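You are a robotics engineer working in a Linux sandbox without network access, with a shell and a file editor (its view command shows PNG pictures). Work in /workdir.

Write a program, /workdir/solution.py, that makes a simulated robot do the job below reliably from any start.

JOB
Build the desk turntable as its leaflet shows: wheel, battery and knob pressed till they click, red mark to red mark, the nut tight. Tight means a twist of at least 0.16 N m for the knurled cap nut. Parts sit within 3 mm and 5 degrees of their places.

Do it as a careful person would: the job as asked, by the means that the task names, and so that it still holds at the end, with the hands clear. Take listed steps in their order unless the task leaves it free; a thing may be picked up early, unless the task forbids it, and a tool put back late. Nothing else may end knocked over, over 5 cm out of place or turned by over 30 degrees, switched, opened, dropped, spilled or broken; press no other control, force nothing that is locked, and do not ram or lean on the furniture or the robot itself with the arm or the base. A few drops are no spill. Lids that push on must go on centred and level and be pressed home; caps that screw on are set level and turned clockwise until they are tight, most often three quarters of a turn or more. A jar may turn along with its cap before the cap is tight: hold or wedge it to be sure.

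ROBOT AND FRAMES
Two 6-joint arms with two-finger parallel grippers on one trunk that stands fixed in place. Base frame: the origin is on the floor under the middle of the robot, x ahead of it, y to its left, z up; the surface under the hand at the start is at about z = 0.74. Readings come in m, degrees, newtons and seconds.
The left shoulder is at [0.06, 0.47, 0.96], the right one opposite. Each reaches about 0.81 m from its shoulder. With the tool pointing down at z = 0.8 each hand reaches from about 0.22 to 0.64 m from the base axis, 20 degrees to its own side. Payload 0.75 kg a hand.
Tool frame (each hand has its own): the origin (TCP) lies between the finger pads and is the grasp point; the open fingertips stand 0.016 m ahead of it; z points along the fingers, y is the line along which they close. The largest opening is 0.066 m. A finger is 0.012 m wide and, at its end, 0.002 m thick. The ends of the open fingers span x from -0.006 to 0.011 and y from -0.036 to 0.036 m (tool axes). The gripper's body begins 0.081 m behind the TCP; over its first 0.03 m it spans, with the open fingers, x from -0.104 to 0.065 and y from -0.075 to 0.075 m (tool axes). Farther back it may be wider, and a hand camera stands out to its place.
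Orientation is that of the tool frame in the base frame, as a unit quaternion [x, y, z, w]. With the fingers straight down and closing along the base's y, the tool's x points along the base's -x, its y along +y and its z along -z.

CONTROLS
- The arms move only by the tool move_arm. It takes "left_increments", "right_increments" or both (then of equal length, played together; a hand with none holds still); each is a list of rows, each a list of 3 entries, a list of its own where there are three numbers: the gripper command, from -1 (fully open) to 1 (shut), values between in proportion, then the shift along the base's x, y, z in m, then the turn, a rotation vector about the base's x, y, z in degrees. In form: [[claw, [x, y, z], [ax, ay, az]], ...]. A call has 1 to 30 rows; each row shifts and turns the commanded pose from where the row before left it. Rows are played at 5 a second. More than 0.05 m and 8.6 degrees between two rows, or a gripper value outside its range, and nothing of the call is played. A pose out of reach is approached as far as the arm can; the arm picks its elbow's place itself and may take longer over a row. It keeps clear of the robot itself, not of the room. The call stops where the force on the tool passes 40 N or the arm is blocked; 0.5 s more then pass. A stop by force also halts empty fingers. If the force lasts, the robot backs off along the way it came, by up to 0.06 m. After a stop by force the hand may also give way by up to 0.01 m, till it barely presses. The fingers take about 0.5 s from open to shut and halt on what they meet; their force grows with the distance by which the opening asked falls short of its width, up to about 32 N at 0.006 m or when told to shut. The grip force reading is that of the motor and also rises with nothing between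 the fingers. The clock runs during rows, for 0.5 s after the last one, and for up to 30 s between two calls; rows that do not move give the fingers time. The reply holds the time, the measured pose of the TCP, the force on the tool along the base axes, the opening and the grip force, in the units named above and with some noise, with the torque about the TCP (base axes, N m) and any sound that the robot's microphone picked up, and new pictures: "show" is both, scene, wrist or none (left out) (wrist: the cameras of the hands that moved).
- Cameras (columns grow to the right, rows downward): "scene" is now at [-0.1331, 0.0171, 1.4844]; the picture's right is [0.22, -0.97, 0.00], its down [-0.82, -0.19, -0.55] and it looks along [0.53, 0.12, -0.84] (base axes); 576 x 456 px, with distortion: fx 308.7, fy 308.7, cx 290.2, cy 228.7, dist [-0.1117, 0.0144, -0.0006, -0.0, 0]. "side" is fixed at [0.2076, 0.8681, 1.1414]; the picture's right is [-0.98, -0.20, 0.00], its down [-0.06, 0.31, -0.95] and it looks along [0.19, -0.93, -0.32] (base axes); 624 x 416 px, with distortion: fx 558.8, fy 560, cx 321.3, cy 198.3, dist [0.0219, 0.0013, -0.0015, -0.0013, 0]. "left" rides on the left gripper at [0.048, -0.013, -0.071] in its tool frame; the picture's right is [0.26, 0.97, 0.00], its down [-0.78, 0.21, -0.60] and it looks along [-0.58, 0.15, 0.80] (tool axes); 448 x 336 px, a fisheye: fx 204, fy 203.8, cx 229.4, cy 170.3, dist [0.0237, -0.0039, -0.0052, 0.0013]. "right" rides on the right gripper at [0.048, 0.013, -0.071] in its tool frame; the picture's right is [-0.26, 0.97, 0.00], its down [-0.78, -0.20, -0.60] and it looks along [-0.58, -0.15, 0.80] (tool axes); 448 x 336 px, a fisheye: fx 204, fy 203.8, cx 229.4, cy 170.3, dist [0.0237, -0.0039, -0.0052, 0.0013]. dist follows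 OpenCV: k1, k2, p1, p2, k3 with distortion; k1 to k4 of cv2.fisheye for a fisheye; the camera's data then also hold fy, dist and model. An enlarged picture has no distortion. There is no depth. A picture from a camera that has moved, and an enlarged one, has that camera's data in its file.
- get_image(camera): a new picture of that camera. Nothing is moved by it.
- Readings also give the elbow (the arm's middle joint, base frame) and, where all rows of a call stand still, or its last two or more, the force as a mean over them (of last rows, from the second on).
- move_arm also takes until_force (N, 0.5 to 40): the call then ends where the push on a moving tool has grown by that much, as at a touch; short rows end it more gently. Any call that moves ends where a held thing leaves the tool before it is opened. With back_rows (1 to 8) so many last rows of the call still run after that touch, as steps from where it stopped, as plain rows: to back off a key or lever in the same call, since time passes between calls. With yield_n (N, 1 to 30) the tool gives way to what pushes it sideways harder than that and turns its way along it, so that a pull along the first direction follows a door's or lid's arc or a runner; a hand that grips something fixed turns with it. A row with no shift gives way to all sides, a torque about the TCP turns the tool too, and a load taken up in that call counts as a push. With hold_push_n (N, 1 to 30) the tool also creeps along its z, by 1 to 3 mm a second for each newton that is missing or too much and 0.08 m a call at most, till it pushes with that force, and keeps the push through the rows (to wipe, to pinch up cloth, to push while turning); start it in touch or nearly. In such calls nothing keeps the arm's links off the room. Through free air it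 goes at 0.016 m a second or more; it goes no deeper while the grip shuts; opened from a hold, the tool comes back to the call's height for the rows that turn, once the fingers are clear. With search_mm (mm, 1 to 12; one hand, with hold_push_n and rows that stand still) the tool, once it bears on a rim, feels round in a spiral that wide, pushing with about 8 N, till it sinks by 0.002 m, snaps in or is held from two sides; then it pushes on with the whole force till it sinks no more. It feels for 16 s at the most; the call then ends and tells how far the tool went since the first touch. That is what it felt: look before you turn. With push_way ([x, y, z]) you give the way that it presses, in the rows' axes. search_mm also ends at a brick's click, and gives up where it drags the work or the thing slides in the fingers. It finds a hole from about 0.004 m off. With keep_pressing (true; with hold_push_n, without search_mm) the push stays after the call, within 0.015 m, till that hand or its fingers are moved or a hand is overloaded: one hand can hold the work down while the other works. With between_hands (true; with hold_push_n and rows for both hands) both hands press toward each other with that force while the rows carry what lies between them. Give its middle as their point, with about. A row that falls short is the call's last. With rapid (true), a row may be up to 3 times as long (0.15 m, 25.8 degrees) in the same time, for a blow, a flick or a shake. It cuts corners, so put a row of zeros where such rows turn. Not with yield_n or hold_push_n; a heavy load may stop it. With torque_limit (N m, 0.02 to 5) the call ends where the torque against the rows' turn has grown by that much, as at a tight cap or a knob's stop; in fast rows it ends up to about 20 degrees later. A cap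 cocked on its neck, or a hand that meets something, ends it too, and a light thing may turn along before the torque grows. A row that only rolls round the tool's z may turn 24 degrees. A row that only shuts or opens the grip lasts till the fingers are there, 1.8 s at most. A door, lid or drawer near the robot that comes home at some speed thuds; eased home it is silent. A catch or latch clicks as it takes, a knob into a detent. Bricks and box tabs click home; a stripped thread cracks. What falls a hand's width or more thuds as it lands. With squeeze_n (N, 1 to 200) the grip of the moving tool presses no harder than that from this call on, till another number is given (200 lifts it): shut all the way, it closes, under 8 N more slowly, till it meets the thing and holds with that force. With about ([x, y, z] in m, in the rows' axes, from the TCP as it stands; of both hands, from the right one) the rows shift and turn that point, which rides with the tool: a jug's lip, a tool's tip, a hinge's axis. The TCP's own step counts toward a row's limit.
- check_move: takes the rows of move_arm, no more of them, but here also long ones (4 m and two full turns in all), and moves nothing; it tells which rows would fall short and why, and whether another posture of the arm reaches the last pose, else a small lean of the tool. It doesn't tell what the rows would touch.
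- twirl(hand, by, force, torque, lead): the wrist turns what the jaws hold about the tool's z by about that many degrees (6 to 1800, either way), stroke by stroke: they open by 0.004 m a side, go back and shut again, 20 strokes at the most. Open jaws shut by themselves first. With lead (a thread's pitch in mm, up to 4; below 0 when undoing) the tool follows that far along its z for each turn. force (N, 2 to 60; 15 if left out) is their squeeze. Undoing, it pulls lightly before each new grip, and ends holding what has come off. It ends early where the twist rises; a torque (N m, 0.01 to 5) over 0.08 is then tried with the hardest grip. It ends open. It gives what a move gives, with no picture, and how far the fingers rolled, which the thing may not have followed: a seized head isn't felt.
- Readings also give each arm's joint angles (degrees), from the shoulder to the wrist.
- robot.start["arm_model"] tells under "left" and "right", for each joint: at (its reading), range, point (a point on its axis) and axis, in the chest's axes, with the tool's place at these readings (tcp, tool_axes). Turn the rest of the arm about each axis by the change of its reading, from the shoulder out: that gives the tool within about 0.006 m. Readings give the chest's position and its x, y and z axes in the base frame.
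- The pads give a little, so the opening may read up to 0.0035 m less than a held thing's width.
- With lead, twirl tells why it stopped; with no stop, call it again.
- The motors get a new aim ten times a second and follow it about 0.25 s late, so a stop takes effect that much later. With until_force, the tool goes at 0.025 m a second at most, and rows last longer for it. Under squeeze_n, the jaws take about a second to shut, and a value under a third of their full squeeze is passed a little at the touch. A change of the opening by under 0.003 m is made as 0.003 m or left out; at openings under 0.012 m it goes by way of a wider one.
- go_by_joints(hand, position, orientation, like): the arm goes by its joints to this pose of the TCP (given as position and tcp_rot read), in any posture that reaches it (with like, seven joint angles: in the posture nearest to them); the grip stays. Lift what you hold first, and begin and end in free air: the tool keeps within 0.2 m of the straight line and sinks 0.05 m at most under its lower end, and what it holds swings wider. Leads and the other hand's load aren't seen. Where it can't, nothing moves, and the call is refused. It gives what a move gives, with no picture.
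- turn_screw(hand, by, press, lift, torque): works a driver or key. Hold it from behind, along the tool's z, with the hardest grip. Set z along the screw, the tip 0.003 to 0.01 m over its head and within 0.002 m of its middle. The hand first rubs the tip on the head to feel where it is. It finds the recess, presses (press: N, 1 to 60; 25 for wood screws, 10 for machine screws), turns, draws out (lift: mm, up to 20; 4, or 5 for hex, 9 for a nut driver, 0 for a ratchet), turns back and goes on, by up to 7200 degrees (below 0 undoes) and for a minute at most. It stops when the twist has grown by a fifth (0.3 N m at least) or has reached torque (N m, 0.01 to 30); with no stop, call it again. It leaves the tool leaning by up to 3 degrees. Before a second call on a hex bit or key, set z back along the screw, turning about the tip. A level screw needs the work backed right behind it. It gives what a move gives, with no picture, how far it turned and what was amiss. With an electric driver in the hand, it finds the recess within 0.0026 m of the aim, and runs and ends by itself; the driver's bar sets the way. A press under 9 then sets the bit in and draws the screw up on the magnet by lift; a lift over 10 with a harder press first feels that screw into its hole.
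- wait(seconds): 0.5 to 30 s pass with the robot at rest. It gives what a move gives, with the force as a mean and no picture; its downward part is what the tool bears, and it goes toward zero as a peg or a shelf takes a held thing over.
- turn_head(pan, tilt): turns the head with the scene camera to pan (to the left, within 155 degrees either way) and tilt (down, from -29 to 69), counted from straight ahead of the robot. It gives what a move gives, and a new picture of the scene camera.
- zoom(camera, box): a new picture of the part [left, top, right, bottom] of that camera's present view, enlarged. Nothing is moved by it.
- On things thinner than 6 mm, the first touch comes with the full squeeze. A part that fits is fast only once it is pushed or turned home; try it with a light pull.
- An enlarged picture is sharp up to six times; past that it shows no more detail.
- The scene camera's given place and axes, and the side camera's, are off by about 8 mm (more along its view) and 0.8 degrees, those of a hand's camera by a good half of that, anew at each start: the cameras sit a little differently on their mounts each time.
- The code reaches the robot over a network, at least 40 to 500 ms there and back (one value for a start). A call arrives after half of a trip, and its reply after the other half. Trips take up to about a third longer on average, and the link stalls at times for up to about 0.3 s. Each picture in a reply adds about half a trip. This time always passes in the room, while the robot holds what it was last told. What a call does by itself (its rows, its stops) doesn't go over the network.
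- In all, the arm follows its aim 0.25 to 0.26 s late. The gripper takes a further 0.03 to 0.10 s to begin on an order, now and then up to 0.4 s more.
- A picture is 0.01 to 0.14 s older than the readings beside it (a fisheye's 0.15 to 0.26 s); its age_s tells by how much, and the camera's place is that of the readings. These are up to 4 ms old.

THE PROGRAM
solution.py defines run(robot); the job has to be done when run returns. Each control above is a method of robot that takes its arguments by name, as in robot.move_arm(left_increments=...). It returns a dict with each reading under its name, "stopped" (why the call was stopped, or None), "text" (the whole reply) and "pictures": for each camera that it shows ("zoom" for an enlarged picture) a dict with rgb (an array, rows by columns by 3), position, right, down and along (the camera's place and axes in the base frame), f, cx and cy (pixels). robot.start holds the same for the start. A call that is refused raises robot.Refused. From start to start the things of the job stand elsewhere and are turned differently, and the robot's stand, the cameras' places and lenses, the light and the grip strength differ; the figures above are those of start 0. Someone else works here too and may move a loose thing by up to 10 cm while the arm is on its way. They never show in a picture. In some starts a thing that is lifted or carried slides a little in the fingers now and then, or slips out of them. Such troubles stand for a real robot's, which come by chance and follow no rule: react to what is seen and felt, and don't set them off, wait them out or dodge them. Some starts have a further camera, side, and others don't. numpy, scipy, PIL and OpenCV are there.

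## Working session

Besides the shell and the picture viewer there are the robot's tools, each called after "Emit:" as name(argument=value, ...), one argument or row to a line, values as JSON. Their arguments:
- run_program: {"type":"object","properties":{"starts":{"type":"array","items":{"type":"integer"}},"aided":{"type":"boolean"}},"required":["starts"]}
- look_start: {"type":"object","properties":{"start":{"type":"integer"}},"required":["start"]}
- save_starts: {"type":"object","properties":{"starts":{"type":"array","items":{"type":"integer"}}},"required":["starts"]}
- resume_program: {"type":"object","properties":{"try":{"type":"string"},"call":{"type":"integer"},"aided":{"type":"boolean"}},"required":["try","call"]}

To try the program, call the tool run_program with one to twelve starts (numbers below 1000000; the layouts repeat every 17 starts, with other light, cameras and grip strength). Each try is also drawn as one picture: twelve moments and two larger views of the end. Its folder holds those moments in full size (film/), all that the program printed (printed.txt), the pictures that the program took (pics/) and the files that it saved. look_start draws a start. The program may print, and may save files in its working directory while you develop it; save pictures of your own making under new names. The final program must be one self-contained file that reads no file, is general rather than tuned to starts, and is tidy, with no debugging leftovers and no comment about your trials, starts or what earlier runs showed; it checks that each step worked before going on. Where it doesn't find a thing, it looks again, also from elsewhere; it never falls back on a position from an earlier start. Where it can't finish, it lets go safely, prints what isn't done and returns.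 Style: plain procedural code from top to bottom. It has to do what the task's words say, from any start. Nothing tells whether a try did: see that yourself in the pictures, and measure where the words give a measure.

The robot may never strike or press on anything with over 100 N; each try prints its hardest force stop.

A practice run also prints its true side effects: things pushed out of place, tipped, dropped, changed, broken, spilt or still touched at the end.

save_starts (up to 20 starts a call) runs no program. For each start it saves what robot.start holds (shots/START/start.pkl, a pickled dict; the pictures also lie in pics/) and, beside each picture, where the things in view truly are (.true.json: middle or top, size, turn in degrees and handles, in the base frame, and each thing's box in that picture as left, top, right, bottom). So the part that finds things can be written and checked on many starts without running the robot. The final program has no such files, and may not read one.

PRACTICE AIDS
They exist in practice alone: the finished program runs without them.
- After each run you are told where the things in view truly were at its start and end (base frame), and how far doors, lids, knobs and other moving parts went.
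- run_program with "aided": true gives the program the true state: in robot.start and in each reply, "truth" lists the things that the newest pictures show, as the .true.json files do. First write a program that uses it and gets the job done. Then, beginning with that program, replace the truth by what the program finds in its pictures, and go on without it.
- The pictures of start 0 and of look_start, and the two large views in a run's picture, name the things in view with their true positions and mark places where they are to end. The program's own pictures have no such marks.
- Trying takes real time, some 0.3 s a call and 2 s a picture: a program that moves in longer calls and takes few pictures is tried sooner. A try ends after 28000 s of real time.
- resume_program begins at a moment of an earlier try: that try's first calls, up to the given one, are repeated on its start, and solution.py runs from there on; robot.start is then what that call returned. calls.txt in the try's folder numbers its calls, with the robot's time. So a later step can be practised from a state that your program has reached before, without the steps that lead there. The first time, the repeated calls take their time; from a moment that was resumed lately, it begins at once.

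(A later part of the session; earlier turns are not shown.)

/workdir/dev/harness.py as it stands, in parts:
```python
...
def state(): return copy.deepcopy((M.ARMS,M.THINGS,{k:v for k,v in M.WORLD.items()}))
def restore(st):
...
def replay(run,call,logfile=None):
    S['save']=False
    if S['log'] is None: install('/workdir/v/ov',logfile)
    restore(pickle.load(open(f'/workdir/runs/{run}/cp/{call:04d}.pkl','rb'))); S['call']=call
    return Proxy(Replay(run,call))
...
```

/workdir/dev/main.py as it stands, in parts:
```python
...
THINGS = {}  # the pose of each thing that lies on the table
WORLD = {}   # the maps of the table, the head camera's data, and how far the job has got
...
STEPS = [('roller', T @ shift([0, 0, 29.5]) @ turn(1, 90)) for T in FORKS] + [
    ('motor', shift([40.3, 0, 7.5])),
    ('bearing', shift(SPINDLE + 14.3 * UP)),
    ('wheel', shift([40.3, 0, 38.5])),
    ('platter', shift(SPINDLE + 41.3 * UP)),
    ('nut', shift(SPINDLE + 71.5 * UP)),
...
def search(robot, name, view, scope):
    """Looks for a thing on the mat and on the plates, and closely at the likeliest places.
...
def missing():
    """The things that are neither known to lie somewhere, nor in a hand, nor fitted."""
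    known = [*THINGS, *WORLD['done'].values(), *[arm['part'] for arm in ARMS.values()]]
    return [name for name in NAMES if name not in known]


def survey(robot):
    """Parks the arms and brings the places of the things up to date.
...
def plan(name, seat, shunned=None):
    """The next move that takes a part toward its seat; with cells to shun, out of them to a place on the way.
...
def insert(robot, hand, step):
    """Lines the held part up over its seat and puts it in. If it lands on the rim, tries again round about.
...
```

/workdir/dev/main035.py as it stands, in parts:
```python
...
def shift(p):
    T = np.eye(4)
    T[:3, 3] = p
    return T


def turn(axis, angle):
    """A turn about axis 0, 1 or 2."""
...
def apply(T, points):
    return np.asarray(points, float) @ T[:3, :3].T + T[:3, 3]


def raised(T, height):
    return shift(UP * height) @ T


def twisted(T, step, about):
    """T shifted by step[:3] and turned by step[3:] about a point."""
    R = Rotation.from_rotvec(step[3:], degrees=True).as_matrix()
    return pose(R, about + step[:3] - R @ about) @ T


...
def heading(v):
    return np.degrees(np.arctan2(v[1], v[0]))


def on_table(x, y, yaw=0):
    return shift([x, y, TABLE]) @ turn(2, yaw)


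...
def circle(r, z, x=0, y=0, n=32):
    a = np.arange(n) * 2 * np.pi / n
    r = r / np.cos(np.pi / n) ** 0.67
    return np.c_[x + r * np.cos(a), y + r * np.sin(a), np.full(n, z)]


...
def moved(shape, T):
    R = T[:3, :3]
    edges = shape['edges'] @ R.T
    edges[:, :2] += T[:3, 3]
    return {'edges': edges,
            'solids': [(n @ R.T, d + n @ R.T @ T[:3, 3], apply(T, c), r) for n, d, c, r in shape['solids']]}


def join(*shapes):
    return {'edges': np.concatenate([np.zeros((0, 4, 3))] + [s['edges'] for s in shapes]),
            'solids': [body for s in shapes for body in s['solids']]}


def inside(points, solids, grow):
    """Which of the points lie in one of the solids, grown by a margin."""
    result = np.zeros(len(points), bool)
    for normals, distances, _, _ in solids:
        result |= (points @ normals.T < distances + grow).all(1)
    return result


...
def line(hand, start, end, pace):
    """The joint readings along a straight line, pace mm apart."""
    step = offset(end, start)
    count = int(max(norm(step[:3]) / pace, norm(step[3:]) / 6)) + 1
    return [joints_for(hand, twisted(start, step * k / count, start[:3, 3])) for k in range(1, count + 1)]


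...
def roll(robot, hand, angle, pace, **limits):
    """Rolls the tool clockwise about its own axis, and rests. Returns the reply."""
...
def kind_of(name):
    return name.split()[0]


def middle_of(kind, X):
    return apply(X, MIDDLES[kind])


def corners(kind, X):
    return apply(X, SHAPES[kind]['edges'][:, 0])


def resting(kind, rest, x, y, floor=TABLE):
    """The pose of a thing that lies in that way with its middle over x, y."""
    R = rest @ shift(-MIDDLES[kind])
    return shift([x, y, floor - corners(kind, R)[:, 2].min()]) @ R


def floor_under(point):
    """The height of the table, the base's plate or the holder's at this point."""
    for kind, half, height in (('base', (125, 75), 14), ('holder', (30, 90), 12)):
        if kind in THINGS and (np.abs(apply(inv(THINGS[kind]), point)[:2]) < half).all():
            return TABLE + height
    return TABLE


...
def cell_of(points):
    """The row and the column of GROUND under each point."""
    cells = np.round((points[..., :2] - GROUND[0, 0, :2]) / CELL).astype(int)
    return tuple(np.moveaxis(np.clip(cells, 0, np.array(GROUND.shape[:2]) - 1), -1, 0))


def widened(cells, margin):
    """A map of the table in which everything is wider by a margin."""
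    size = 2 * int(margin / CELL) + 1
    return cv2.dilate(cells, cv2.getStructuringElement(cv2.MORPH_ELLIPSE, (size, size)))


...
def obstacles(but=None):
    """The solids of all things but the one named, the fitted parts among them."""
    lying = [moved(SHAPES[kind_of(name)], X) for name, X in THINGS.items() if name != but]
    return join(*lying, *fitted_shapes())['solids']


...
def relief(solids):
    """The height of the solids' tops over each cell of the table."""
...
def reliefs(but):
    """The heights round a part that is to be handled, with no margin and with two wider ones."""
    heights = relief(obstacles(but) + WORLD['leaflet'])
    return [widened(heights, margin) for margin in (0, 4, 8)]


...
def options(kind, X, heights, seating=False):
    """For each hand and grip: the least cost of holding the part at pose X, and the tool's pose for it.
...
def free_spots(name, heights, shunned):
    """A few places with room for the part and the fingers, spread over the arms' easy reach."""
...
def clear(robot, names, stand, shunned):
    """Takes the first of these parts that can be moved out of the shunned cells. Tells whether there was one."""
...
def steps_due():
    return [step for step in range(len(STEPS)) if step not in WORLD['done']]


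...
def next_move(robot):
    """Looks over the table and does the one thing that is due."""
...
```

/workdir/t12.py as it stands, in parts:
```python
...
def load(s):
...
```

View /workdir/runs/037_start158/film.png

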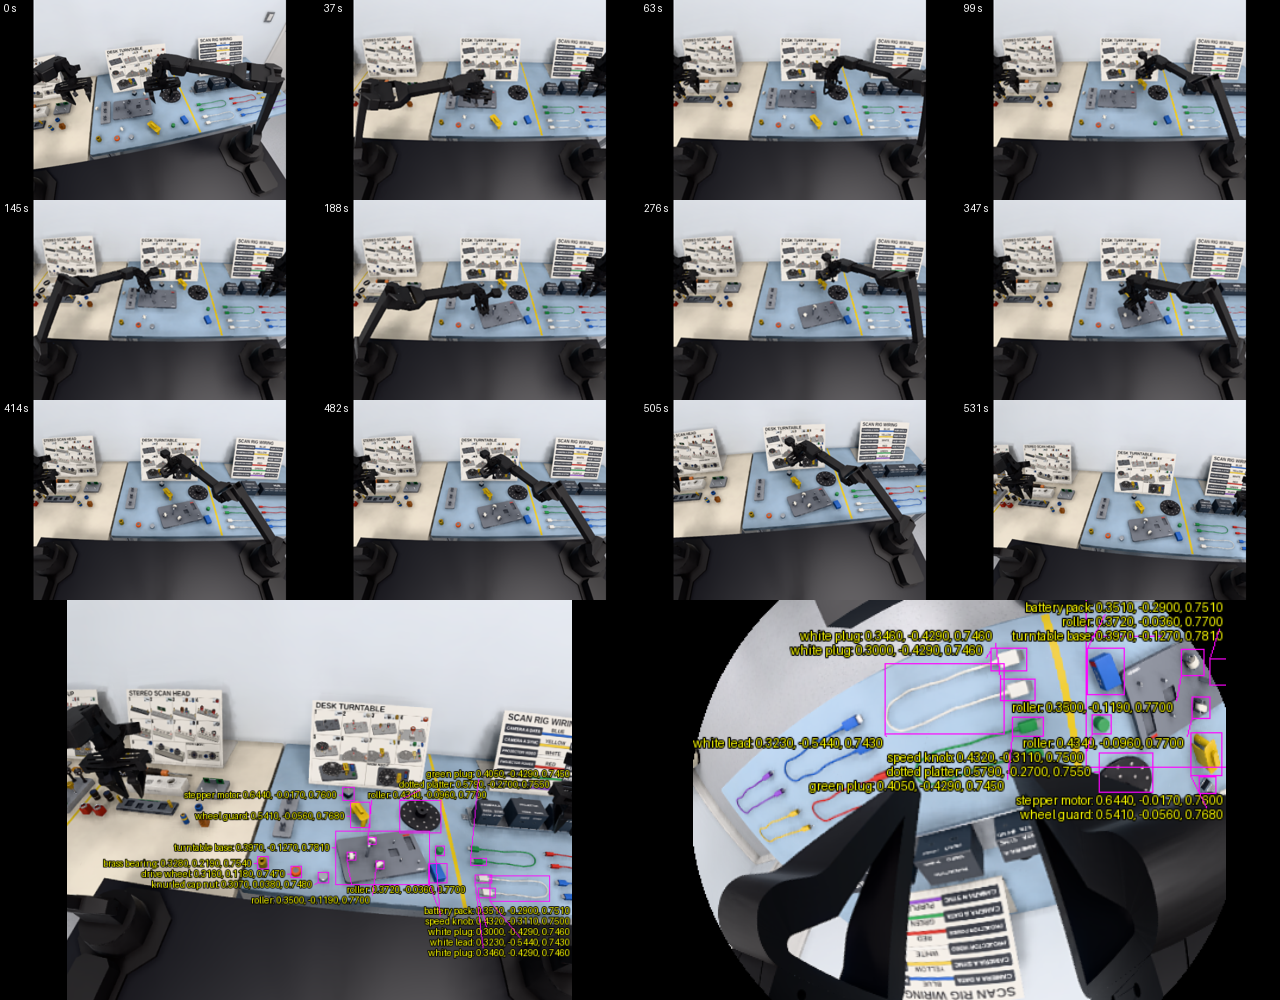

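```bash
cd /workdir; W=200 ./lg 037_start158 60 106 'pick|plan|clear|stand' | head -20;  W=200 ./lg 037_start158 160 200 'pick|plan|clear|stand|inspect|make_room|survey' | head -30; ls runs/037_start158/cp | tr '\n' ' '; sed -n 120,200p dev/harness.py; cat t46.py
```

```text
66 choose_stand -> <400.0,-120.0,740.0 t0.0 y-92> 
66 plan base -> {hand=left width=10 pick=<515.0,54.4,804.2 t22.5 y118> put=<400.9,-73.4,804.2 t22.5 y118> place=None cost=1.18} 
66 plan guard . -> {hand=right width=12 pick=<322.3,-99.3,804.2 t22.6 y-147> put=<632.4,-158.9,804.1 t22.5 y-150> place=<634.0,-158.0,740.0 t0.0 y-60> cost=6.32} 
66 pick guard <398.0,-170.0,754.0 t0.0 y-92> .
66 plan guard . -> {hand=right width=12 pick=<322.3,-99.3,804.2 t22.6 y-147> put=<632.4,-158.9,804.1 t22.5 y-150> place=<634.0,-158.0,740.0 t0.0 y-60> cost=6.32} 
72 pick -> {hand=right width=12 pick=<324.4,-100.0,802.3 t22.6 y-147> put=<632.4,-158.9,804.1 t22.5 y-150> place=<634.0,-158.0,740.0 t0.0 y-60> cost=6.32 pose=<326.4,-99.4,738.2 t0.6 y-57>} 
83 choose_stand -> <400.0,-120.0,740.0 t0.0 y-92> 
83 plan base -> {hand=left width=10 pick=<515.0,54.4,804.2 t22.5 y118> put=<400.9,-73.4,804.2 t22.5 y118> place=None cost=1.18} 
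83 plan knob . -> {hand=right width=22 pick=<327.6,-213.6,763.1 t0.4 y-152> put=<432.4,-311.4,763.0 t0.0 y-165> place=<430.0,-312.0,740.0 t0.0 y0> cost=3.00} 
83 pick knob <348.1,-218.0,754.0 t0.0 y-92> .
83 plan knob . -> {hand=right width=22 pick=<327.6,-213.6,763.1 t0.4 y-152> put=<432.4,-311.4,763.0 t0.0 y-165> place=<430.0,-312.0,740.0 t0.0 y0> cost=3.00} 
89 pick -> {hand=right width=22 pick=<328.8,-214.3,762.5 t0.2 y-152> put=<432.4,-311.4,763.0 t0.0 y-165> place=<430.0,-312.0,740.0 t0.0 y0> cost=3.00 pose=<326.6,-215.4,739.5 t0.2 y-0>} 
99 choose_stand -> <400.0,-120.0,740.0 t0.0 y-92> 
99 plan base -> {hand=left width=10 pick=<515.0,54.4,804.2 t22.5 y118> put=<400.9,-73.4,804.2 t22.5 y118> place=None cost=1.18} 
99 pick base <400.0,-120.0,740.0 t0.0 y-92>
99 plan base None -> {hand=left width=10 pick=<515.0,54.4,804.2 t22.5 y118> put=<400.9,-73.4,804.2 t22.5 y118> place=None cost=1.18} 
106 pick -> {hand=left width=10 pick=<516.2,54.9,804.0 t23.0 y118> put=<400.9,-73.4,804.2 t22.5 y118> place=None cost=1.18 pose=<515.1,7.6,740.4 t0.6 y-92>} 
166 survey missing []
166 plan roller 3 -> {hand=right width=25.40 pick=<618.9,-89.7,762.3 t37.5 y-161> put=<341.5,-113.9,775.2 t37.5 y-45> place=None cost=4.83} 
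166 pick roller 3 <347.7,-120.0,768.0 t89.8 y33> None
166 plan roller 3 None -> {hand=right width=25.40 pick=<618.9,-89.7,762.3 t37.5 y-161> put=<341.5,-113.9,775.2 t37.5 y-45> place=None cost=4.83} 
168 inspect roller 3 [[0.85, 0.72, 0.27]] None
168 pick 
175 survey missing []
175 plan roller 3 
175 make_room roller 3 <-20.0,-43.3,29.5 t90.0 y-60>
177 inspect roller 3 -> 2.56 [[0.74, 0.92]] <620.4,-163.1,754.5 t89.9 y-164>
177 plan roller 3 
177 plan platter . 
177 plan guard . -> {hand=right width=12 pick=<633.5,-165.4,804.1 t30.4 y-150> put=<537.1,-59.7,803.8 t30.0 y-150> place=<540.0,-58.0,740.0 t0.0 y-60> cost=5.39} 
177 pick guard <407.7,-176.4,752.6 t0.2 y-75> .
177 plan guard . -> {hand=right width=12 pick=<633.5,-165.4,804.1 t30.4 y-150> put=<537.1,-59.7,803.8 t30.0 y-150> place=<540.0,-58.0,740.0 t0.0 y-60> cost=5.39} 
179 inspect guard -> 1.76 [[0.95, 0.76]] <636.7,-163.6,740.3 t0.6 y-60>
183 pick -> {hand=right width=12 pick=<633.2,-165.1,802.3 t30.4 y-150> put=<537.1,-59.7,803.8 t30.0 y-150> place=<540.0,-58.0,740.0 t0.0 y-60> cost=5.39 pose=<636.7,-163.6,738.6 t0.6 y-60>} 
189 make_room 
193 survey missing []
193 plan roller 3 -> {hand=right width=24 pick=<614.2,-164.7,763.7 t22.4 y14> put=<352.3,-115.4,777.2 t22.3 y-135> place=None cost=1.95} 
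193 pick roller 3 <347.7,-120.0,768.0 t89.8 y33> None
193 plan roller 3 None -> {hand=right width=24 pick=<614.2,-164.7,763.7 t22.4 y14> put=<352.3,-115.4,777.2 t22.3 y-135> place=None cost=1.95} 
196 inspect roller 3 -> 0.00 [[0.82]] <620.8,-160.8,752.8 t89.5 y-163>
199 pick -> {hand=right width=24 pick=<614.5,-162.3,762.1 t22.0 y14> put=<352.3,-115.4,777.2 t22.3 y-135> place=None cost=1.95 pose=<620.8,-160.8,752.8 t89.5 y-163>} 
0003.pkl 0051.pkl 0078.pkl 0095.pkl 0110.pkl 0123.pkl 0135.pkl 0150.pkl 0162.pkl 0168.pkl 0189.pkl 0202.pkl 0217.pkl 0224.pkl 0231.pkl 0238.pkl 0245.pkl 0252.pkl 0259.pkl 0266.pkl 0273.pkl 0280.pkl 0287.pkl 0294.pkl 0301.pkl 0308.pkl 0315.pkl 0322.pkl             for u in M.outline(M.shape_of(M.kind_of(n)),X,v,M.obstacles(n),3)[1]: cv2.circle(im,(int(u[0]*16),int(u[1]*16)),8,(255,0,255),-1,cv2.LINE_AA,4)
        cv2.imwrite(f"{S['dir']}/{v['call']:04d}_survey.jpg",im[...,::-1],[1,92])
        return 'missing '+str([n for n in M.NAMES if n not in M.THINGS and n not in M.WORLD['done'].values()])
    trace('survey',post=surveyed); trace('search',post=lambda r,robot,n,*a:short(M.THINGS.get(n))+told(n))
    for n in ('calibrate','advance','pick','mount','insert','pull_base','set_down','tighten','put_aside','tap_home','audit','look_around','twist_nut','grip_nut','make_room','click_home','hook_in','start_thread','wiggle_in','retrieve','examine'): trace(n,enter=True)
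    trace('find_fingers'); trace('choose_stand'); trace('plan'); trace('solve_zeros',post=lambda *a:str([M.ARMS[h]['zero'] for h in M.SIDE]))
    trace('inspect',True,lambda r,robot,h,n:short(M.THINGS.get(n))+told(n))
    trace('find_held',True,lambda r,robot,h,*a:f"{M.ARMS[h]['held'][:3,3]} z{M.ARMS[h]['held'][:3,2]*57.3} w{M.ARMS[h]['opening']:.1f}")
    trace('find_base',True,lambda *a:short(M.THINGS.get('base')))
    trace('check_seat',True,lambda r,robot,h,step,*a:'' if r[0] is None else str(M.offset(r[0],M.nearest_alike(M.STEPS[step][0],M.THINGS['base']@M.STEPS[step][1],r[0]),M.middle_of(M.STEPS[step][0],r[0]))))
    for n in ('glide','settle','travel','press'): trace(n,post=miss)
    trace('lower_in')
    trace('roll',post=lambda r,robot,h,*a,**k:f"q{M.ARMS[h]['joints'][5]:.1f} T{r[h+'_wrist_torque'][2]} w{M.ARMS[h]['opening']:.1f} z{M.held_pose(h)[2,3]-M.THINGS['base'][2,3]:.1f}")
    trace('set_jaws',post=lambda r,robot,h,*a:f"w{M.ARMS[h]['opening']:.1f}")
    for n in ('next_move','mount','tighten'):
        def wrap(f,n=n):
            def g(*a,**k):
                log('---- CHECKPOINT',n,S['call']); checkpoint()
                try: return f(*a,**k)
                except Exception:
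                    if n=='next_move': log('EXC',traceback.format_exc()); S['depth']=0
                    raise
            return g
        setattr(M,n,wrap(getattr(M,n)))
def go(robot,body=None,resume=None,drops=None):
    install(); p=Proxy(robot)
    if drops: dropper(drops,int(os.getcwd().split('start')[-1])); M.PATIENCE=20
    if resume:
        restore(pickle.load(open(f'/workdir/runs/{resume[0]}/cp/{resume[1]:04d}.pkl','rb'))); S['call']=resume[1]; S['last']=robot.start
        M.wake=lambda r:None
    t=time.time()
    try: (body or M.run)(p)
    except Exception as e:
        log(traceback.format_exc()); print('EXC',repr(e)[:200])
    print('done',len(M.WORLD['done']),'cpu',round(time.process_time()),'calls',S['call'],'t',S['t'],'real',round(time.time()-t))
class Replay:
    class Refused(Exception): pass
    def __init__(s,run,call):
        s.run=f'/workdir/runs/{run}'; s.R={}; s.n=call; s.start=None
        with open(s.run+'/replies.pkl','rb') as f:
            try:
                while True: c,name,k,r=pickle.load(f); s.R[c]=(name,k,r)
            except EOFError: pass
        fs=sorted(glob.glob(s.run+'/pics/*_zoom.png'),key=lambda f:int(f.split('/')[-1].split('_')[0])); cs=[c for c in s.R if s.R[c][0]=='zoom']
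        s.files=dict(zip(cs,fs[len(fs)-len(cs):]))
    def __getattr__(s,name):
        def call(**k):
            s.n+=1; n,kk,r=s.R[s.n]
            if n!=name: raise StopIteration(f'diverged at {s.n}: {name} vs {n}')
            r=copy.deepcopy(r)
            if name=='zoom': r['pictures']['zoom']['rgb']=cv2.imread(s.files[s.n])[...,::-1]
            return r
        return call
def replay(run,call,logfile=None):
    S['save']=False
    if S['log'] is None: install('/workdir/v/ov',logfile)
    restore(pickle.load(open(f'/workdir/runs/{run}/cp/{call:04d}.pkl','rb'))); S['call']=call
    return Proxy(Replay(run,call))
def truth(robot,cam,*names):
    r=robot.zoom(camera=cam,box=[60,30,390,300])
    return [(t['name'][-5:],[round(1000*c) for c in t['centre']],t['yaw'],t['tilt'],*[{a:b} for a,b in t.items() if a not in('name','centre','yaw','tilt','size','foot_top_z','box')]) for t in r.get('truth',[]) if any(n in t['name'] for n in names)]
"""planner fuzz: the due part anywhere near its place / its way, in any rest"""
import sys,glob,re,os,collections,time; sys.path.insert(0,'dev'); import harness as H, main as M, numpy as np, pickle
from main import *
rng=np.random.default_rng(int(sys.argv[1])); res=collections.defaultdict(list); bad=[]
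cps=[]
for f in glob.glob('runs/03[13]*/log.txt'):
    for c,name,step in re.findall(r'CHECKPOINT next_move (\d+)\n(?:(?!.*CHECKPOINT).*\n)*?.*\] advance ([a-z]+(?: \d)?) (\d+)\n',open(f).read()): cps.append((os.path.dirname(f),int(c),name,int(step)))
t0=time.time()
while time.time()-t0<float(sys.argv[2]):
    run,c,name,step=cps[rng.integers(len(cps))]
    H.restore(pickle.load(open(f'{run}/cp/{c:04d}.pkl','rb')))
    if name not in THINGS or 'base' not in THINGS: continue
    kind=kind_of(name); seat=THINGS['base']@STEPS[step][1]; p=middle_of(kind,THINGS[name])
    drop=rng.random()<0.5
    a=rng.uniform(0,6.28); p=p+(seat[:3,3]-p)*rng.random()*drop+rng.uniform(0,60 if drop else 100)*np.array([np.cos(a),np.sin(a),0])
    rests=[r for r,_ in RESTS[kind]]+([UPSIDE_DOWN,turn(1,-90)] if kind=='battery' else [])
    rest=rests[rng.integers(len(rests))] if drop else pose(THINGS[name][:3,:3],0)
    X=resting(kind,turn(2,rng.uniform(0,360))@rest,p[0],p[1],floor_under(p) if drop else TABLE)
    if not WORLD['area'][cell_of(p)] or inside(corners(kind,X),obstacles(name)+WORLD['leaflet'],-0.5 if drop else 8).any() or not plausible(kind,X,name): continue
    THINGS[name]=X; m=plan(name,seat); up=int(round(X[2,2]))
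    key=kind,'drop' if drop else 'move',up if kind!='roller' else 0
    res[key].append(m is None)
    if m is None: bad.append((run,c,name,step,X,drop))
for k in sorted(res):
    if any(res[k]): print(*k,sum(res[k]),'/',len(res[k]))
print('total',sum(map(sum,res.values())),sum(map(len,res.values())))
pickle.dump(bad,open(f'v/bad{sys.argv[1]}.pkl','wb'))
```

```bash
cd /workdir; cat > t47.py <<'E'
"""states after the first calibrated survey"""
import sys,glob,re,os,pickle; sys.path.insert(0,'dev'); import harness as H, main as M
os.makedirs('states',exist_ok=True)
for f in sorted(glob.glob('runs/03[57]*/log.txt')):
    run=f.split('/')[1]; txt=open(f).read()
    m=re.search(r'= calibrate +-> True.*\n.*CHECKPOINT next_move (\d+)',txt)
    r=H.replay(run,int(m[1]),'/tmp/l.txt')
    try: M.survey(r)
    except Exception as e: print(run,'EXC',repr(e)[:80]); continue
    if M.missing(): print(run,M.missing()); continue
    M.WORLD['last seen']={}; pickle.dump(H.state(),open(f'states/{run[9:]}.pkl','wb'))
E
time python3 t47.py; ls states | wc -l
python3 - <<'E'
import sys; sys.path.insert(0,'dev'); import harness as H, main as M, pickle
from main import *
H.restore(pickle.load(open('runs/037_start158/cp/0224.pkl','rb')))
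seat=THINGS['base']@STEPS[3][1]
for o in list(THINGS):
    if o in('motor','base'): continue
    X=THINGS.pop(o); print(o,plan('motor',seat) is not None,end='; '); THINGS[o]=X
E
```

```text
035_start128 ['roller 1', 'roller 2', 'roller 3']
23
platter False; holder False; battery False; wheel False; bearing False; nut False; knob False; guard True; 
real	2m52.409s
user	2m51.014s
sys	0m1.712s
```

```bash
cd /workdir; for r in runs/03[1357]_*; do grep -H -E "= inspect .*\]\] None|= pick +-> None" $r/log.txt | head -3 | sed -E 's/runs\///; s/\/log.txt//; s/ +/ /g' | cut -c1-110; done | grep inspect
```

```text
031_start86:[ 136 202.8] = inspect left roller 3 -> None [[0.97, 0.07]] None
031_start89:[ 193 356.7] = inspect left roller 2 -> None [[0.65, 0.37]] None
033_start114:[ 147 232.0] = inspect left roller 2 -> None [[0.79, 0.91]] None
033_start114:[ 228 346.5] = inspect left roller 2 -> None [[0.91, 0.46]] None
033_start119:[ 511 853.7] = inspect right battery -> None [[0.24]] None
033_start120:[ 150 229.5] = inspect left roller 3 -> None [[0.85, 0.75, 0.9, 0.29]] None
033_start121:[ 375 629.6] = inspect right wheel -> None [[0.58, 0.55]] None
033_start121:[ 392 657.0] = inspect right wheel -> None [[0.61, 0.55]] None
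033_start121:[ 399 667.9] = inspect right wheel -> None [[0.72, 0.71]] None
033_start122:[ 177 295.4] = inspect left roller 1 -> None [[0.94, 0.91, 0.88]] None
035_start123:[ 68 86.8] = inspect right guard -> None [[0.74, 0.18]] None
035_start127:[ 85 148.6] = inspect right knob -> None [[0.97, 0.08]] None
035_start128:[ 318 541.5] = inspect left bearing -> None [[0.79, 0.32]] None
037_start147:[ 68 76.1] = inspect right motor -> None [[0.88, 0.2]] None
037_start151:[ 216 393.6] = inspect left roller 2 -> None [[0.76, 0.87, 0.39]] None
037_start152:[ 100 144.2] = inspect right knob -> None [[0.14]] None
037_start154:[ 175 305.5] = inspect left roller 1 -> None [[0.65, 0.41]] None
037_start156:[ 99 144.4] = inspect left motor -> None [[0.9, 0.06]] None
037_start158:[ 168 261.7] = inspect right roller 3 -> None [[0.85, 0.72, 0.27]] None
```

```bash
cd /workdir; cat > t48.py <<'E'
"""whole job at the planning level: t48.py first_seed count [p_drop] [module]"""
import sys,glob,pickle,time,copy,importlib,os; sys.path.insert(0,'dev')
os.environ['OMP_NUM_THREADS']=os.environ['OPENBLAS_NUM_THREADS']='1'
import numpy as np, cv2; cv2.setNumThreads(1)
M=importlib.import_module(os.environ.get('MOD','main')); globals().update({k:v for k,v in vars(M).items() if not k.startswith('__')})
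FILES=sorted(glob.glob('states/*.pkl')); G={}
def sh(X): return f"({X[0,3]:.0f},{X[1,3]:.0f} up{X[2,2]:.1f} y{heading(X[:,0]):.0f})"
def dense(kind,X):
    e=SHAPES[kind]['edges']; return apply(X,np.concatenate([e[:,0]*t+e[:,1]*(1-t) for t in np.linspace(0,1,3 if SIZES[kind]<30 else 12)]))
def clash(name,X,grow):
    k=kind_of(name); mine=moved(SHAPES[k],X)['solids']
    return (inside(dense(k,X),obstacles(name)+WORLD['leaflet'],grow).any() or any(inside(dense(kind_of(o),Y),mine,grow).any() for o,Y in THINGS.items() if o!=name and norm((X-Y)[:2,3])<SIZES[k]+SIZES[kind_of(o)]+40))
def mover(name):
    rng=G['rng']; X=THINGS[name]; k=kind_of(name)
    for _ in range(60):
        a=rng.uniform(0,6.283); d=rng.uniform(40,100); p=middle_of(k,X)
        Y=twisted(X,np.r_[d*np.cos(a),d*np.sin(a),0,0,0,rng.uniform(-10,10)],p)
        Y=raised(Y,TABLE-corners(k,Y)[:,2].min())
        if WORLD['around'][cell_of(corners(k,Y))].all() and not clash(name,Y,2):
            THINGS[name]=Y; G['log'].append(f'MOVED {name} {sh(Y)}'); return
def dropped(name,move):
    rng=G['rng']; k=kind_of(name); p0=middle_of(k,THINGS[name])
    rests=[r for r,_ in RESTS[k]]+([UPSIDE_DOWN,turn(1,-90)] if k=='battery' else [])
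    for _ in range(60):
        a=rng.uniform(0,6.283); p=p0+(move['put'][:3,3]-p0)*rng.random()**2+rng.uniform(0,40)*np.array([np.cos(a),np.sin(a),0])
        Y=resting(k,turn(2,rng.uniform(0,360))@rests[rng.integers(len(rests)) if rng.random()<0.6 else 0],p[0],p[1],floor_under(p))
        if WORLD['around'][cell_of(p)] and not clash(name,Y,-0.5):
            THINGS[name]=Y; G['log'].append(f'DROP {name} {sh(Y)}'); return
def took(name,seat,shunned):
    move=M.plan(name,seat,shunned); G['n']+=1
    if move is None: G['log'].append(f'noplan {name}'); return
    if G['n']==G['event']: return mover(name)
    if name!='base' and G['rng'].random()<G['drop']: return dropped(name,move)
    return move
def advance(robot,name,step,stand=None,shunned=None):
    kind,seat=STEPS[step]; move=took(name,(THINGS['base'] if stand is None else stand)@seat,shunned)
    if move is None: return
    if move['place'] is None: del THINGS[name]; WORLD['done'][step]=name; G['log'].append(f'fit {name} {move["cost"]:.1f}')
    else:
        THINGS[name]=twisted(move['place'],G['rng'].normal(0,1,6)*[2,2,0,0,0,2],move['place'][:3,3]); G['log'].append(f'aside {name} {sh(THINGS[name])}')
def pull_base(robot,stand):
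    if took('base',stand,None) is None: return
    X=THINGS['base']; way=(stand-X)[:3,3]; rng=G['rng']
    err=(heading(-way)-heading(X[:,0])+180)%360-180
    a=np.sign(err)*min(abs(err),rng.uniform(0,1)**1.5*45*norm(way)/200)
    for share in (1,0.7,0.4,0):
        Y=twisted(stand,np.r_[rng.normal(0,3,2),0,0,0,a*share],apply(stand,SPINDLE))
        if not clash('base',Y,0): break
    THINGS['base']=Y; G['log'].append(f'pull {sh(Y)}')
def nudge(robot,name,push):
    THINGS[name]=shift(push['step'])@THINGS[name]; G['log'].append(f'nudge {name} {sh(THINGS[name])}')
def examine(robot,name): G['log'].append(f'examine {name}'); return True
def survey(robot):
    WORLD['bare']=(WORLD['area']&(widened(relief(obstacles()),3)<=TABLE)&(widened(G['bare']|G['taken'],0)>0)).astype('u1')
no=lambda *a,**k:None
for k,v in dict(advance=advance,pull_base=pull_base,examine=examine,survey=survey,audit=no,shift_gaze=no,look_around=no,wake=no,park=no,nudge=nudge).items(): setattr(M,k,v)
def job(seed,drop):
    rng=np.random.default_rng(seed); f=FILES[seed%len(FILES)]
    for d,s in zip((ARMS,THINGS,WORLD),pickle.load(open(f,'rb'))): d.clear(); d.update(s)
    for n in THINGS: THINGS[n]=twisted(THINGS[n],rng.normal(0,1,6)*[1.5,1.5,0,0,0,1.5],THINGS[n][:3,3])
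    taken=cv2.dilate((relief(obstacles())>TABLE).astype('u1'),np.ones((25,15)))
    G.update(rng=rng,n=0,event=int(rng.integers(1,8) if rng.random()<0.7 else rng.integers(8,18)),drop=drop,log=[],bare=WORLD['bare'].copy(),taken=taken)
    most=idle=0; stall=0
    while M.steps_due() and idle<M.PATIENCE:
        n=G['n']; M.next_move(None); stall=stall+1 if n==G['n'] else 0
        if stall>2: break
        idle=0 if len(WORLD['done'])>most else idle+1; most=max(most,len(WORLD['done']))
    return f,not M.steps_due()
if __name__=='__main__':
    seeds=range(int(sys.argv[1]),int(sys.argv[1])+int(sys.argv[2])) if sys.argv[2]!='-' else eval(sys.argv[1]+',')
    os.makedirs('dead',exist_ok=True)
    for seed in seeds:
        t=time.time(); f,ok=job(seed,float(sys.argv[3]))
        print(seed,f[7:10],'ok' if ok else 'FAIL',G['n'],f'{time.time()-t:.0f}s','|'.join(G['log']),flush=True)
        if not ok: pickle.dump((ARMS,THINGS,WORLD),open(f'dead/{seed}.pkl','wb'))
E
(timeout 500 python3 t48.py 0 100 0 > v/s0.txt 2>&1 &) ; timeout 500 python3 t48.py 1000 100 0 > v/s1.txt 2>&1; cat v/s0.txt v/s1.txt | awk '{c[$3]++; n+=$4} END{for(k in c)print k,c[k]; print n/NR}'; head -2 v/s0.txt; grep -h FAIL v/s[01].txt | cut -c1-600
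```

```text
ok 35
FAIL 4
17.5897
0 123 ok 25 42s aside guard (323,-263 up1.0 y-89)|aside wheel (372,221 up1.0 y-1)|aside motor (452,-278 up1.0 y31)|pull (371,25 up1.0 y-45)|fit roller 2 0.6|aside roller 1 (313,231 up0.0 y0)|fit roller 1 0.0|aside roller 3 (473,100 up0.0 y152)|fit roller 3 0.1|fit motor 0.2|fit bearing 0.0|MOVED wheel (377,315 up1.0 y-7)|fit wheel 0.5|fit platter 0.6|aside nut (321,-110 up1.0 y3)|aside nut (376,207 up1.0 y1)|aside battery (540,-294 up0.0 y120)|pull (396,-104 up1.0 y-45)|aside nut (328,75 up1.0 y-0)|aside nut (448,-292 up1.0 y2)|fit nut 0.0|fit guard 0.0|fit knob 0.0|aside battery (358,-275 up1.0 y150)|fit battery 0.2
1 124 ok 17 24s aside guard (636,-161 up1.0 y-61)|aside knob (413,-309 up1.0 y-1)|pull (402,-120 up1.0 y-81)|fit roller 3 0.4|aside roller 1 (367,53 up0.0 y62)|fit roller 1 0.6|fit roller 2 4.8|MOVED motor (625,-63 up1.0 y48)|fit motor 3.7|fit bearing 1.3|fit wheel 2.1|fit platter 0.1|fit nut 0.4|fit guard 1.6|fit knob 0.0|aside battery (535,-288 up1.0 y119)|fit battery 0.1
18 154 FAIL 6 55s aside guard (347,-216 up1.0 y-60)|aside battery (391,-262 up1.0 y149)|aside roller 3 (296,198 up0.0 y120)|pull (342,16 up1.0 y-71)|fit roller 3 0.0|fit roller 2 6.3|examine roller 1|examine roller 1|examine roller 1
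1007 154 FAIL 6 53s aside guard (350,-222 up1.0 y-60)|aside battery (595,-141 up1.0 y-4)|aside roller 3 (299,206 up0.0 y121)|pull (359,22 up1.0 y-47)|fit roller 3 0.0|fit roller 2 5.3|examine roller 1|examine roller 1|examine roller 1
1010 157 FAIL 8 56s aside guard (327,-261 up1.0 y-92)|aside battery (448,-282 up1.0 y-90)|aside wheel (376,201 up1.0 y1)|aside motor (480,-195 up1.0 y27)|pull (352,3 up1.0 y-75)|fit roller 1 0.1|aside roller 2 (326,230 up0.0 y2)|fit roller 2 0.1|examine roller 3|examine roller 3|examine roller 3
1012 123 FAIL 7 49s aside guard (325,-266 up1.0 y-91)|aside wheel (379,222 up1.0 y0)|aside motor (447,-276 up1.0 y31)|pull (342,12 up1.0 y-86)|fit roller 2 2.6|aside roller 1 (321,228 up0.0 y-2)|fit roller 1 0.1|examine roller 3|examine roller 3|examine roller 3
```

```bash
cd /workdir; cat > t49.py <<'E'
"""rollers on / near the holder: share without any grip"""
import t48, sys, collections; from t48 import *
def cases(n,seed=0):
    rng=np.random.default_rng(seed)
    while n:
        f=FILES[rng.integers(len(FILES))]
        for d,s in zip((ARMS,THINGS,WORLD),pickle.load(open(f,'rb'))): d.clear(); d.update(s)
        for k in list(THINGS):
            if k not in('holder',): del THINGS[k]
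        for _ in range(10):
            p=apply(THINGS['holder'],[rng.uniform(-70,70),rng.uniform(-130,130),0]); r=rng.choice(3,p=[.75,.2,.05])
            X=resting('roller',turn(2,rng.uniform(0,360))@RESTS['roller'][r][0],p[0],p[1],floor_under(p))
            if clash('roller 1',raised(X,0.3),-0.2) or not WORLD['area'][cell_of(p)]: continue
            THINGS['roller 1']=X; yield f,X,r,floor_under(p)>TABLE,apply(inv(THINGS['holder']),p); del THINGS['roller 1']
            n-=1
            if not n: break
if __name__=='__main__':
    res=collections.defaultdict(list); import matplotlib; matplotlib.use('Agg'); import matplotlib.pyplot as plt
    plt.figure(figsize=(12,7))
    for f,X,r,on,loc in cases(int(sys.argv[1])):
        c=options('roller',X,reliefs('roller 1'))[0].min(); res[on,r].append(not np.isfinite(c))
        a=X[:2,2]*8; d=X[:2,3]-THINGS['holder'][:2,3]; plt.plot([d[0]-a[0],d[0]+a[0]],[d[1]-a[1],d[1]+a[1]],'g' if np.isfinite(c) else 'r',marker='.' if r else None)
    for k in sorted(res): print(k,sum(res[k]),len(res[k]))
    plt.axis('equal'); plt.savefig('v/a.png',dpi=70)
E
python3 -c "import matplotlib" ; time python3 t49.py 600
```

```text
Traceback (most recent call last):
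  File "<string>", line 1, in <module>
    import matplotlib
ModuleNotFoundError: No module named 'matplotlib'
Traceback (most recent call last):
  File "/workdir/t49.py", line 18, in <module>
    res=collections.defaultdict(list); import matplotlib; matplotlib.use('Agg'); import matplotlib.pyplot as plt
                                       ^^^^^^^^^^^^^^^^^
ModuleNotFoundError: No module named 'matplotlib'

real	0m0.529s
user	0m0.410s
sys	0m0.063s
```

```bash
cd /workdir; python3 - <<'E'
s=open('t49.py').read()
s=s[:s.index("if __name__")]+'''if __name__=='__main__':
    res=collections.defaultdict(list); im=np.full((520,900,3),255,'u1'); px=lambda d:(int(450-3*d[1]),int(260-3*d[0]))
    for n,d,c,r in moved(SHAPES['holder'],turn(2,90)@turn(2,0))['solids'][:0]: pass
    for e in SHAPES['holder']['edges']: cv2.line(im,px(e[0]),px(e[1]),(200,200,200))
    for f,X,r,on,loc in cases(int(sys.argv[1])):
        c=options('roller',X,reliefs('roller 1'))[0].min(); res[on,r].append(not np.isfinite(c))
        L=inv(THINGS['holder'])@X; L=turn(2,180)@L if THINGS['holder'][0,0]+THINGS['holder'][1,0]<0 else L
        a=L[:2,2]*5; d=L[:2,3]; col=(0,160,0) if np.isfinite(c) else (0,0,255); cv2.line(im,px(d-a),px(d+a),col,2)
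        if r: cv2.circle(im,px(d),5,col)
    for k in sorted(res): print(k,sum(res[k]),len(res[k]))
    print(THINGS['holder'].round(1)); cv2.imwrite('v/a.png',im)
'''
open('t49.py','w').write(s)
E
time python3 t49.py 600
```

```text
(False, 0) 0 410
(False, 1) 0 108
(False, 2) 0 21
(True, 0) 0 44
(True, 1) 0 15
(True, 2) 0 2
[[-1.000e-01 -1.000e+00  0.000e+00  3.903e+02]
 [ 1.000e+00 -1.000e-01  0.000e+00  3.001e+02]
 [-0.000e+00  0.000e+00  1.000e+00  7.410e+02]
 [ 0.000e+00  0.000e+00  0.000e+00  1.000e+00]]
real	0m29.038s
user	0m27.852s
sys	0m1.164s
```

View /workdir/v/a.png

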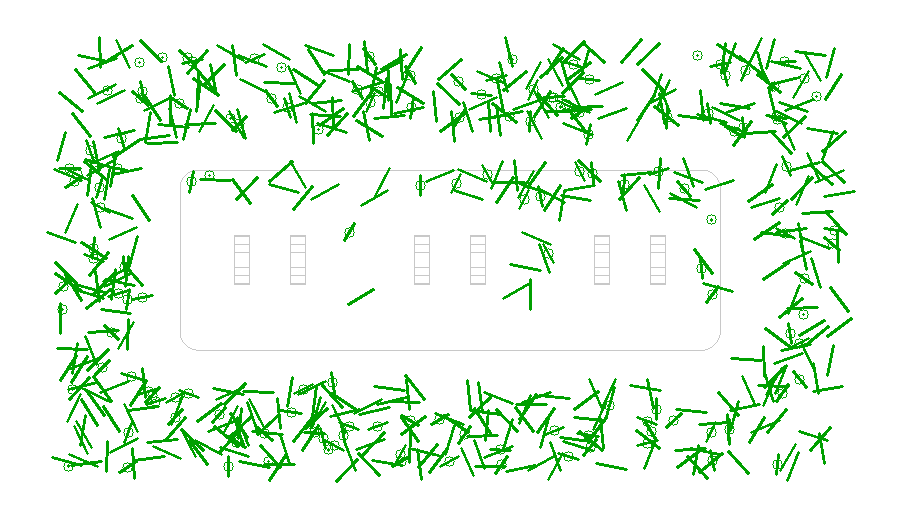

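```bash
cd /workdir; python3 - <<'E'
s=open('t49.py').read()
s=s.replace("        for _ in range(10):","        H=THINGS['holder']; THINGS['holder']=on_table(*H[:2,3],heading(H[:,0]))\n        for _ in range(10):").replace("rng.uniform(-70,70),rng.uniform(-130,130)","rng.uniform(-46,46),rng.uniform(-106,106)").replace("print(THINGS['holder'].round(1)); ","")
open('t49.py','w').write(s)
E
time python3 t49.py 500
python3 - <<'E'
import t48; from t48 import *
np.set_printoptions(precision=1,suppress=True)
for s in (18,1007,1010,1012):
    for d,x in zip((ARMS,THINGS,WORLD),pickle.load(open(f'dead/{s}.pkl','rb'))): d.clear(); d.update(x)
    n=[k for k in THINGS if 'roller' in k][0]; X=THINGS[n]; L=inv(THINGS['holder'])@X
    c=options('roller',X,reliefs(n))[0]
    print(s,L[:3,3],L[:3,2],X[:3,3],'take',c.min(),np.isfinite(c).sum())
    for o in list(THINGS):
        if o==n: continue
        Y=THINGS.pop(o)
        if np.isfinite(options('roller',X,reliefs(n))[0].min()): print('  free without',o,Y[:3,3])
        THINGS[o]=Y
E
```

```text
(False, 0) 0 120
(False, 1) 0 31
(False, 2) 0 11
(True, 0) 0 265
(True, 1) 0 64
(True, 2) 0 9
18 [32.2 27.7 11.6] [ 0.3  1.  -0. ] [456.8 258.6 752. ] take inf 0
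  free without holder [484.5 226.3 740.6]
1007 [30.7 32.4 11.5] [ 0.2  1.  -0. ] [452.6 258.4 752. ] take inf 0
  free without holder [484.6 227.5 740.6]
1010 [ -3.8 -98.7  11.8] [ 0.6  0.8 -0. ] [620.1 179.6 752.1] take inf 0
  free without holder [521.3 181.5 740.6]
1012 [ -1.5 -97.2  11.7] [ 0.5  0.9 -0. ] [619.2 178.2 752.1] take inf 0
  free without holder [522.2 183.9 740.4]
real	0m26.465s
user	0m25.273s
sys	0m1.180s
```

View /workdir/v/a.png

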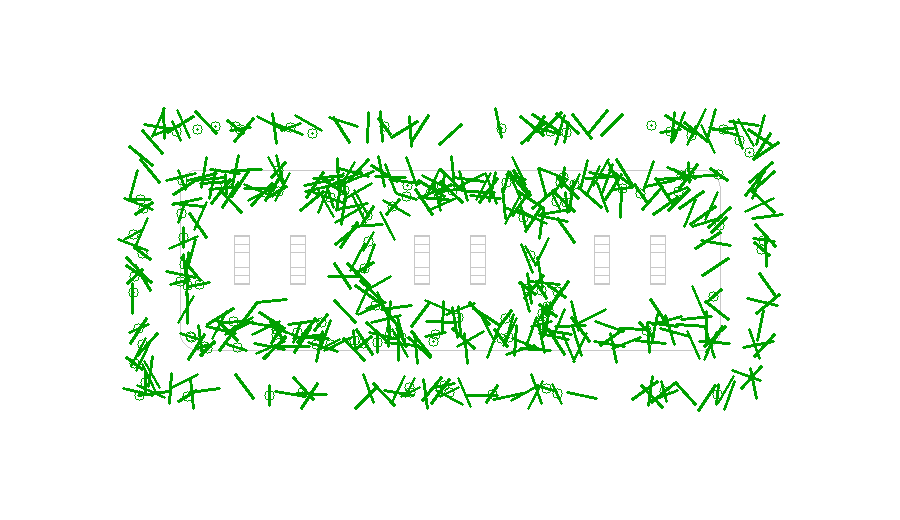

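```bash
cd /workdir; python3 - <<'E'
s=open('t48.py').read()
s=s.replace("def job(seed,drop):",'''OFF={0:(0,100),1:(-50,50),3:(-50,150),8:(0,-50),9:(-50,0),15:(-50,50)}
def off(f): return np.array(OFF.get(int(f[7:10])%17,(0,0)),float)
SPOTS={}
for f in {int(f[7:10])%17:f for f in FILES}.values():
    for n,X in pickle.load(open(f,'rb'))[1].items(): SPOTS.setdefault(kind_of(n),[]).append(middle_of(kind_of(n),X)[:2]-off(f))
def layout(f,rng):
    d=off(f); THINGS.clear(); u=rng.uniform
    THINGS['holder']=on_table(*(d+[523,185]+(rng.random()<0.4)*rng.normal(0,1,2)*[25,14]),-90+rng.normal(0,2))
    for n in ['base']+[n for n in NAMES if n not in('base','holder')]:
        k=kind_of(n)
        for _ in range(500):
            p=SPOTS[k][rng.integers(len(SPOTS[k]))]+rng.normal(0,1,2)*(8 if k=='base' else 15 if k=='platter' else 35)
            if k not in('base','platter') and rng.random()<0.12: p=np.array([u(280,660),u(-350,255)])
            if not(275<p[0]<665 and -355<p[1]<295): continue
            p=np.r_[p+d,0]; yaw=u(-105,-75)+180*(rng.random()<0.12) if k=='base' else u(0,360)
            floor=floor_under(p) if k=='roller' and floor_under(p)==TABLE+12 else TABLE
            X=resting(k,turn(2,yaw)@RESTS[k][int(k=='roller' and rng.random()<0.12)][0],p[0],p[1],floor)
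            H=THINGS.pop('holder') if k=='roller' else None
            bad=clash(n,X,u(5,15) if k=='roller' else u(8,20))
            if H is not None: THINGS['holder']=H; bad=bad or clash(n,raised(X,0.3),-0.2)
            if not bad and WORLD['area'][cell_of(corners(k,X))].all(): THINGS[n]=X; break
        else: return layout(f,rng)
def job(seed,drop):''')
s=s.replace("""    for n in THINGS: THINGS[n]=twisted(THINGS[n],rng.normal(0,1,6)*[1.5,1.5,0,0,0,1.5],THINGS[n][:3,3])
    taken=cv2.dilate((relief(obstacles())>TABLE).astype('u1'),np.ones((25,15)))
""","""    taken=cv2.dilate((relief(obstacles())>TABLE).astype('u1'),np.ones((25,15))); layout(f,rng)
""")
s=s.replace("""    WORLD['bare']=(WORLD['area']&(widened(relief(obstacles()),3)<=TABLE)&(widened(G['bare']|G['taken'],0)>0)).astype('u1')""",
"""    h=relief(obstacles()); hid=widened(h,3)>TABLE
    for k in range(1,30): hid|=np.roll(h,k,0)-TABLE>k*CELL*1.3
    WORLD['bare']=(WORLD['area']&~hid&((G['bare']|G['taken'])>0)).astype('u1')""")
open('t48.py','w').write(s)
E
python3 - <<'E'
import t48; from t48 import *
for k,v in SPOTS.items(): v=np.array(v); print(k,v.min(0).round(),v.max(0).round())
import cProfile,pstats
cProfile.run('job(3,0)','/tmp/p'); print(G['log']); pstats.Stats('/tmp/p').sort_stats('tottime').print_stats(8)
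E
```

```text
base [514. -33.] [563.   8.]
platter [ 432. -307.] [ 584. -237.]
holder [440. 150.] [559. 202.]
guard [ 312. -316.] [420. 193.]
battery [ 290. -348.] [454.  86.]
wheel [ 292. -163.] [434. 215.]
knob [ 280. -241.] [625.  70.]
bearing [276.  -9.] [410. 242.]
motor [ 289. -228.] [640. 244.]
roller [294. -88.] [659. 256.]
nut [ 281. -260.] [439. 214.]
['aside guard (331,-291 up1.0 y-62)', 'aside battery (286,-241 up1.0 y-120)', 'MOVED wheel (344,26 up1.0 y99)', 'aside wheel (432,-198 up1.0 y-1)', 'aside bearing (313,212 up1.0 y-1)', 'aside nut (353,245 up1.0 y0)', 'pull (380,3 up1.0 y-62)', 'fit roller 1 1.7', 'fit roller 3 1.8', 'fit roller 2 3.8', 'fit motor 0.2', 'fit bearing 0.0', 'fit wheel 0.1', 'fit platter 0.5', 'fit nut 0.0', 'fit guard 0.2', 'fit knob 0.0', 'fit battery 0.3']
Sat Dec 26 12:01:01 2026    /tmp/p

         7564761 function calls (7564751 primitive calls) in 8.626 seconds

   Ordered by: internal time
   List reduced from 250 to 8 due to restriction <8>

   ncalls  tottime  percall  cumtime  percall filename:lineno(function)
     1808    1.341    0.001    5.217    0.003 /workdir/dev/main.py:1157(crowding)
     1808    0.836    0.000    2.819    0.002 /workdir/dev/main.py:1100(hand_points)
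    25811    0.706    0.000    1.587    0.000 /workdir/dev/main.py:928(cell_of)
   480928    0.489    0.000    0.489    0.000 {built-in method numpy._core._multiarray_umath.interp}
       76    0.394    0.005    0.597    0.008 /workdir/dev/main.py:1112(relief)
```

```bash
cd /workdir; sed -i 's/^no=lambda/import functools; M.hand_points=functools.lru_cache(None)(M.hand_points)\nno=lambda/' t48.py; rm -f dead/*; cat > simsum <<'E'
#!/bin/bash
cat "$@" | awk '{c[$3]++; n+=$4} END{for(k in c)printf "%s %d  ",k,c[k]; print "moves",n/NR}'
grep -h FAIL "$@" | awk -F'|' '{split($1,a," "); s=a[1]" "a[2]; for(i=1;i<=NF;i++) if($i~/MOVED|DROP/||i>NF-4&&$i!=$(i-1)) s=s" | "$i; print s}' | cut -c1-${W:-230}
E
chmod +x simsum; (MOD=main035 timeout 560 python3 t48.py 0 300 0 > v/s0.txt 2>&1 &) ; MOD=main035 timeout 560 python3 t48.py 1000 300 0 > v/s1.txt 2>&1; ./simsum v/s0.txt v/s1.txt
```

```text
ok 66  FAIL 2  moves 18.7794
9 133 | MOVED wheel (276,-231 up1.0 y-70) | fit roller 1 0.2 | examine motor
1013 124 | MOVED battery (292,115 up0.0 y98) | fit roller 3 0.8 | examine roller 2
```

```bash
cd /workdir; (MOD=main035 nohup timeout 1500 python3 t48.py 2000 300 0 > v/s2.txt 2>&1 &); cat > t50.py <<'E'
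"""explain dead ends"""
import t48; from t48 import *
np.set_printoptions(precision=0,suppress=True,linewidth=200)
ims=[]
for s in sys.argv[1:]:
    for d,x in zip((ARMS,THINGS,WORLD),pickle.load(open(f'dead/{s}.pkl','rb'))): d.clear(); d.update(x)
    kind,seat=STEPS[M.steps_due()[0]]; n=[k for k in THINGS if kind_of(k)==kind][0]; X=THINGS[n]; seat=THINGS['base']@seat
    h=reliefs(n); txt=f"{s} {n} {sh(X)} z{X[2,3]:.0f} base {sh(THINGS['base'])} take {options(kind,X,h)[0].min():.1f} put {options(kind,seat,h,True)[0].min():.1f} bare-take {options(kind,X,[0*x+TABLE for x in h])[0].min():.1f} spots {len(free_spots(n,h,None))} free without"
    for o in list(THINGS):
        if o in (n,): continue
        Y=THINGS.pop(o)
        if M.plan(n,seat): txt+=f' {o}{sh(Y)}'
        THINGS[o]=Y
    L=WORLD['leaflet']; WORLD['leaflet']=[]
    if M.plan(n,seat): txt+=' leaflet'
    WORLD['leaflet']=L; print(txt)
    g=np.clip(255-(h[0]-TABLE)*3-40*(WORLD['area']==0)-25*(h[0]>TABLE),0,255).astype('u1'); im=np.dstack([g]*3); im[relief(moved(SHAPES[kind],X)['solids'])>TABLE]=(0,0,255)
    im=np.ascontiguousarray(im[20:300,50:490][::-1,::-1]); cv2.putText(im,s,(5,270),0,0.5,(255,0,0)); ims.append(im)
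ims+=[0*ims[0]]*(-len(ims)%3); cv2.imwrite('v/a.png',np.vstack([np.hstack(ims[i:i+3]) for i in range(0,len(ims),3)]))
E
python3 t50.py 9 1013
```

```text
9 motor (661,-19 up1.0 y-143) z740 base (382,-59 up1.0 y70) take inf put 0.3 bare-take inf spots 6 free without
1013 roller 2 (655,-47 up0.7 y142) z752 base (352,-29 up1.0 y-82) take inf put 0.0 bare-take inf spots 6 free without
```

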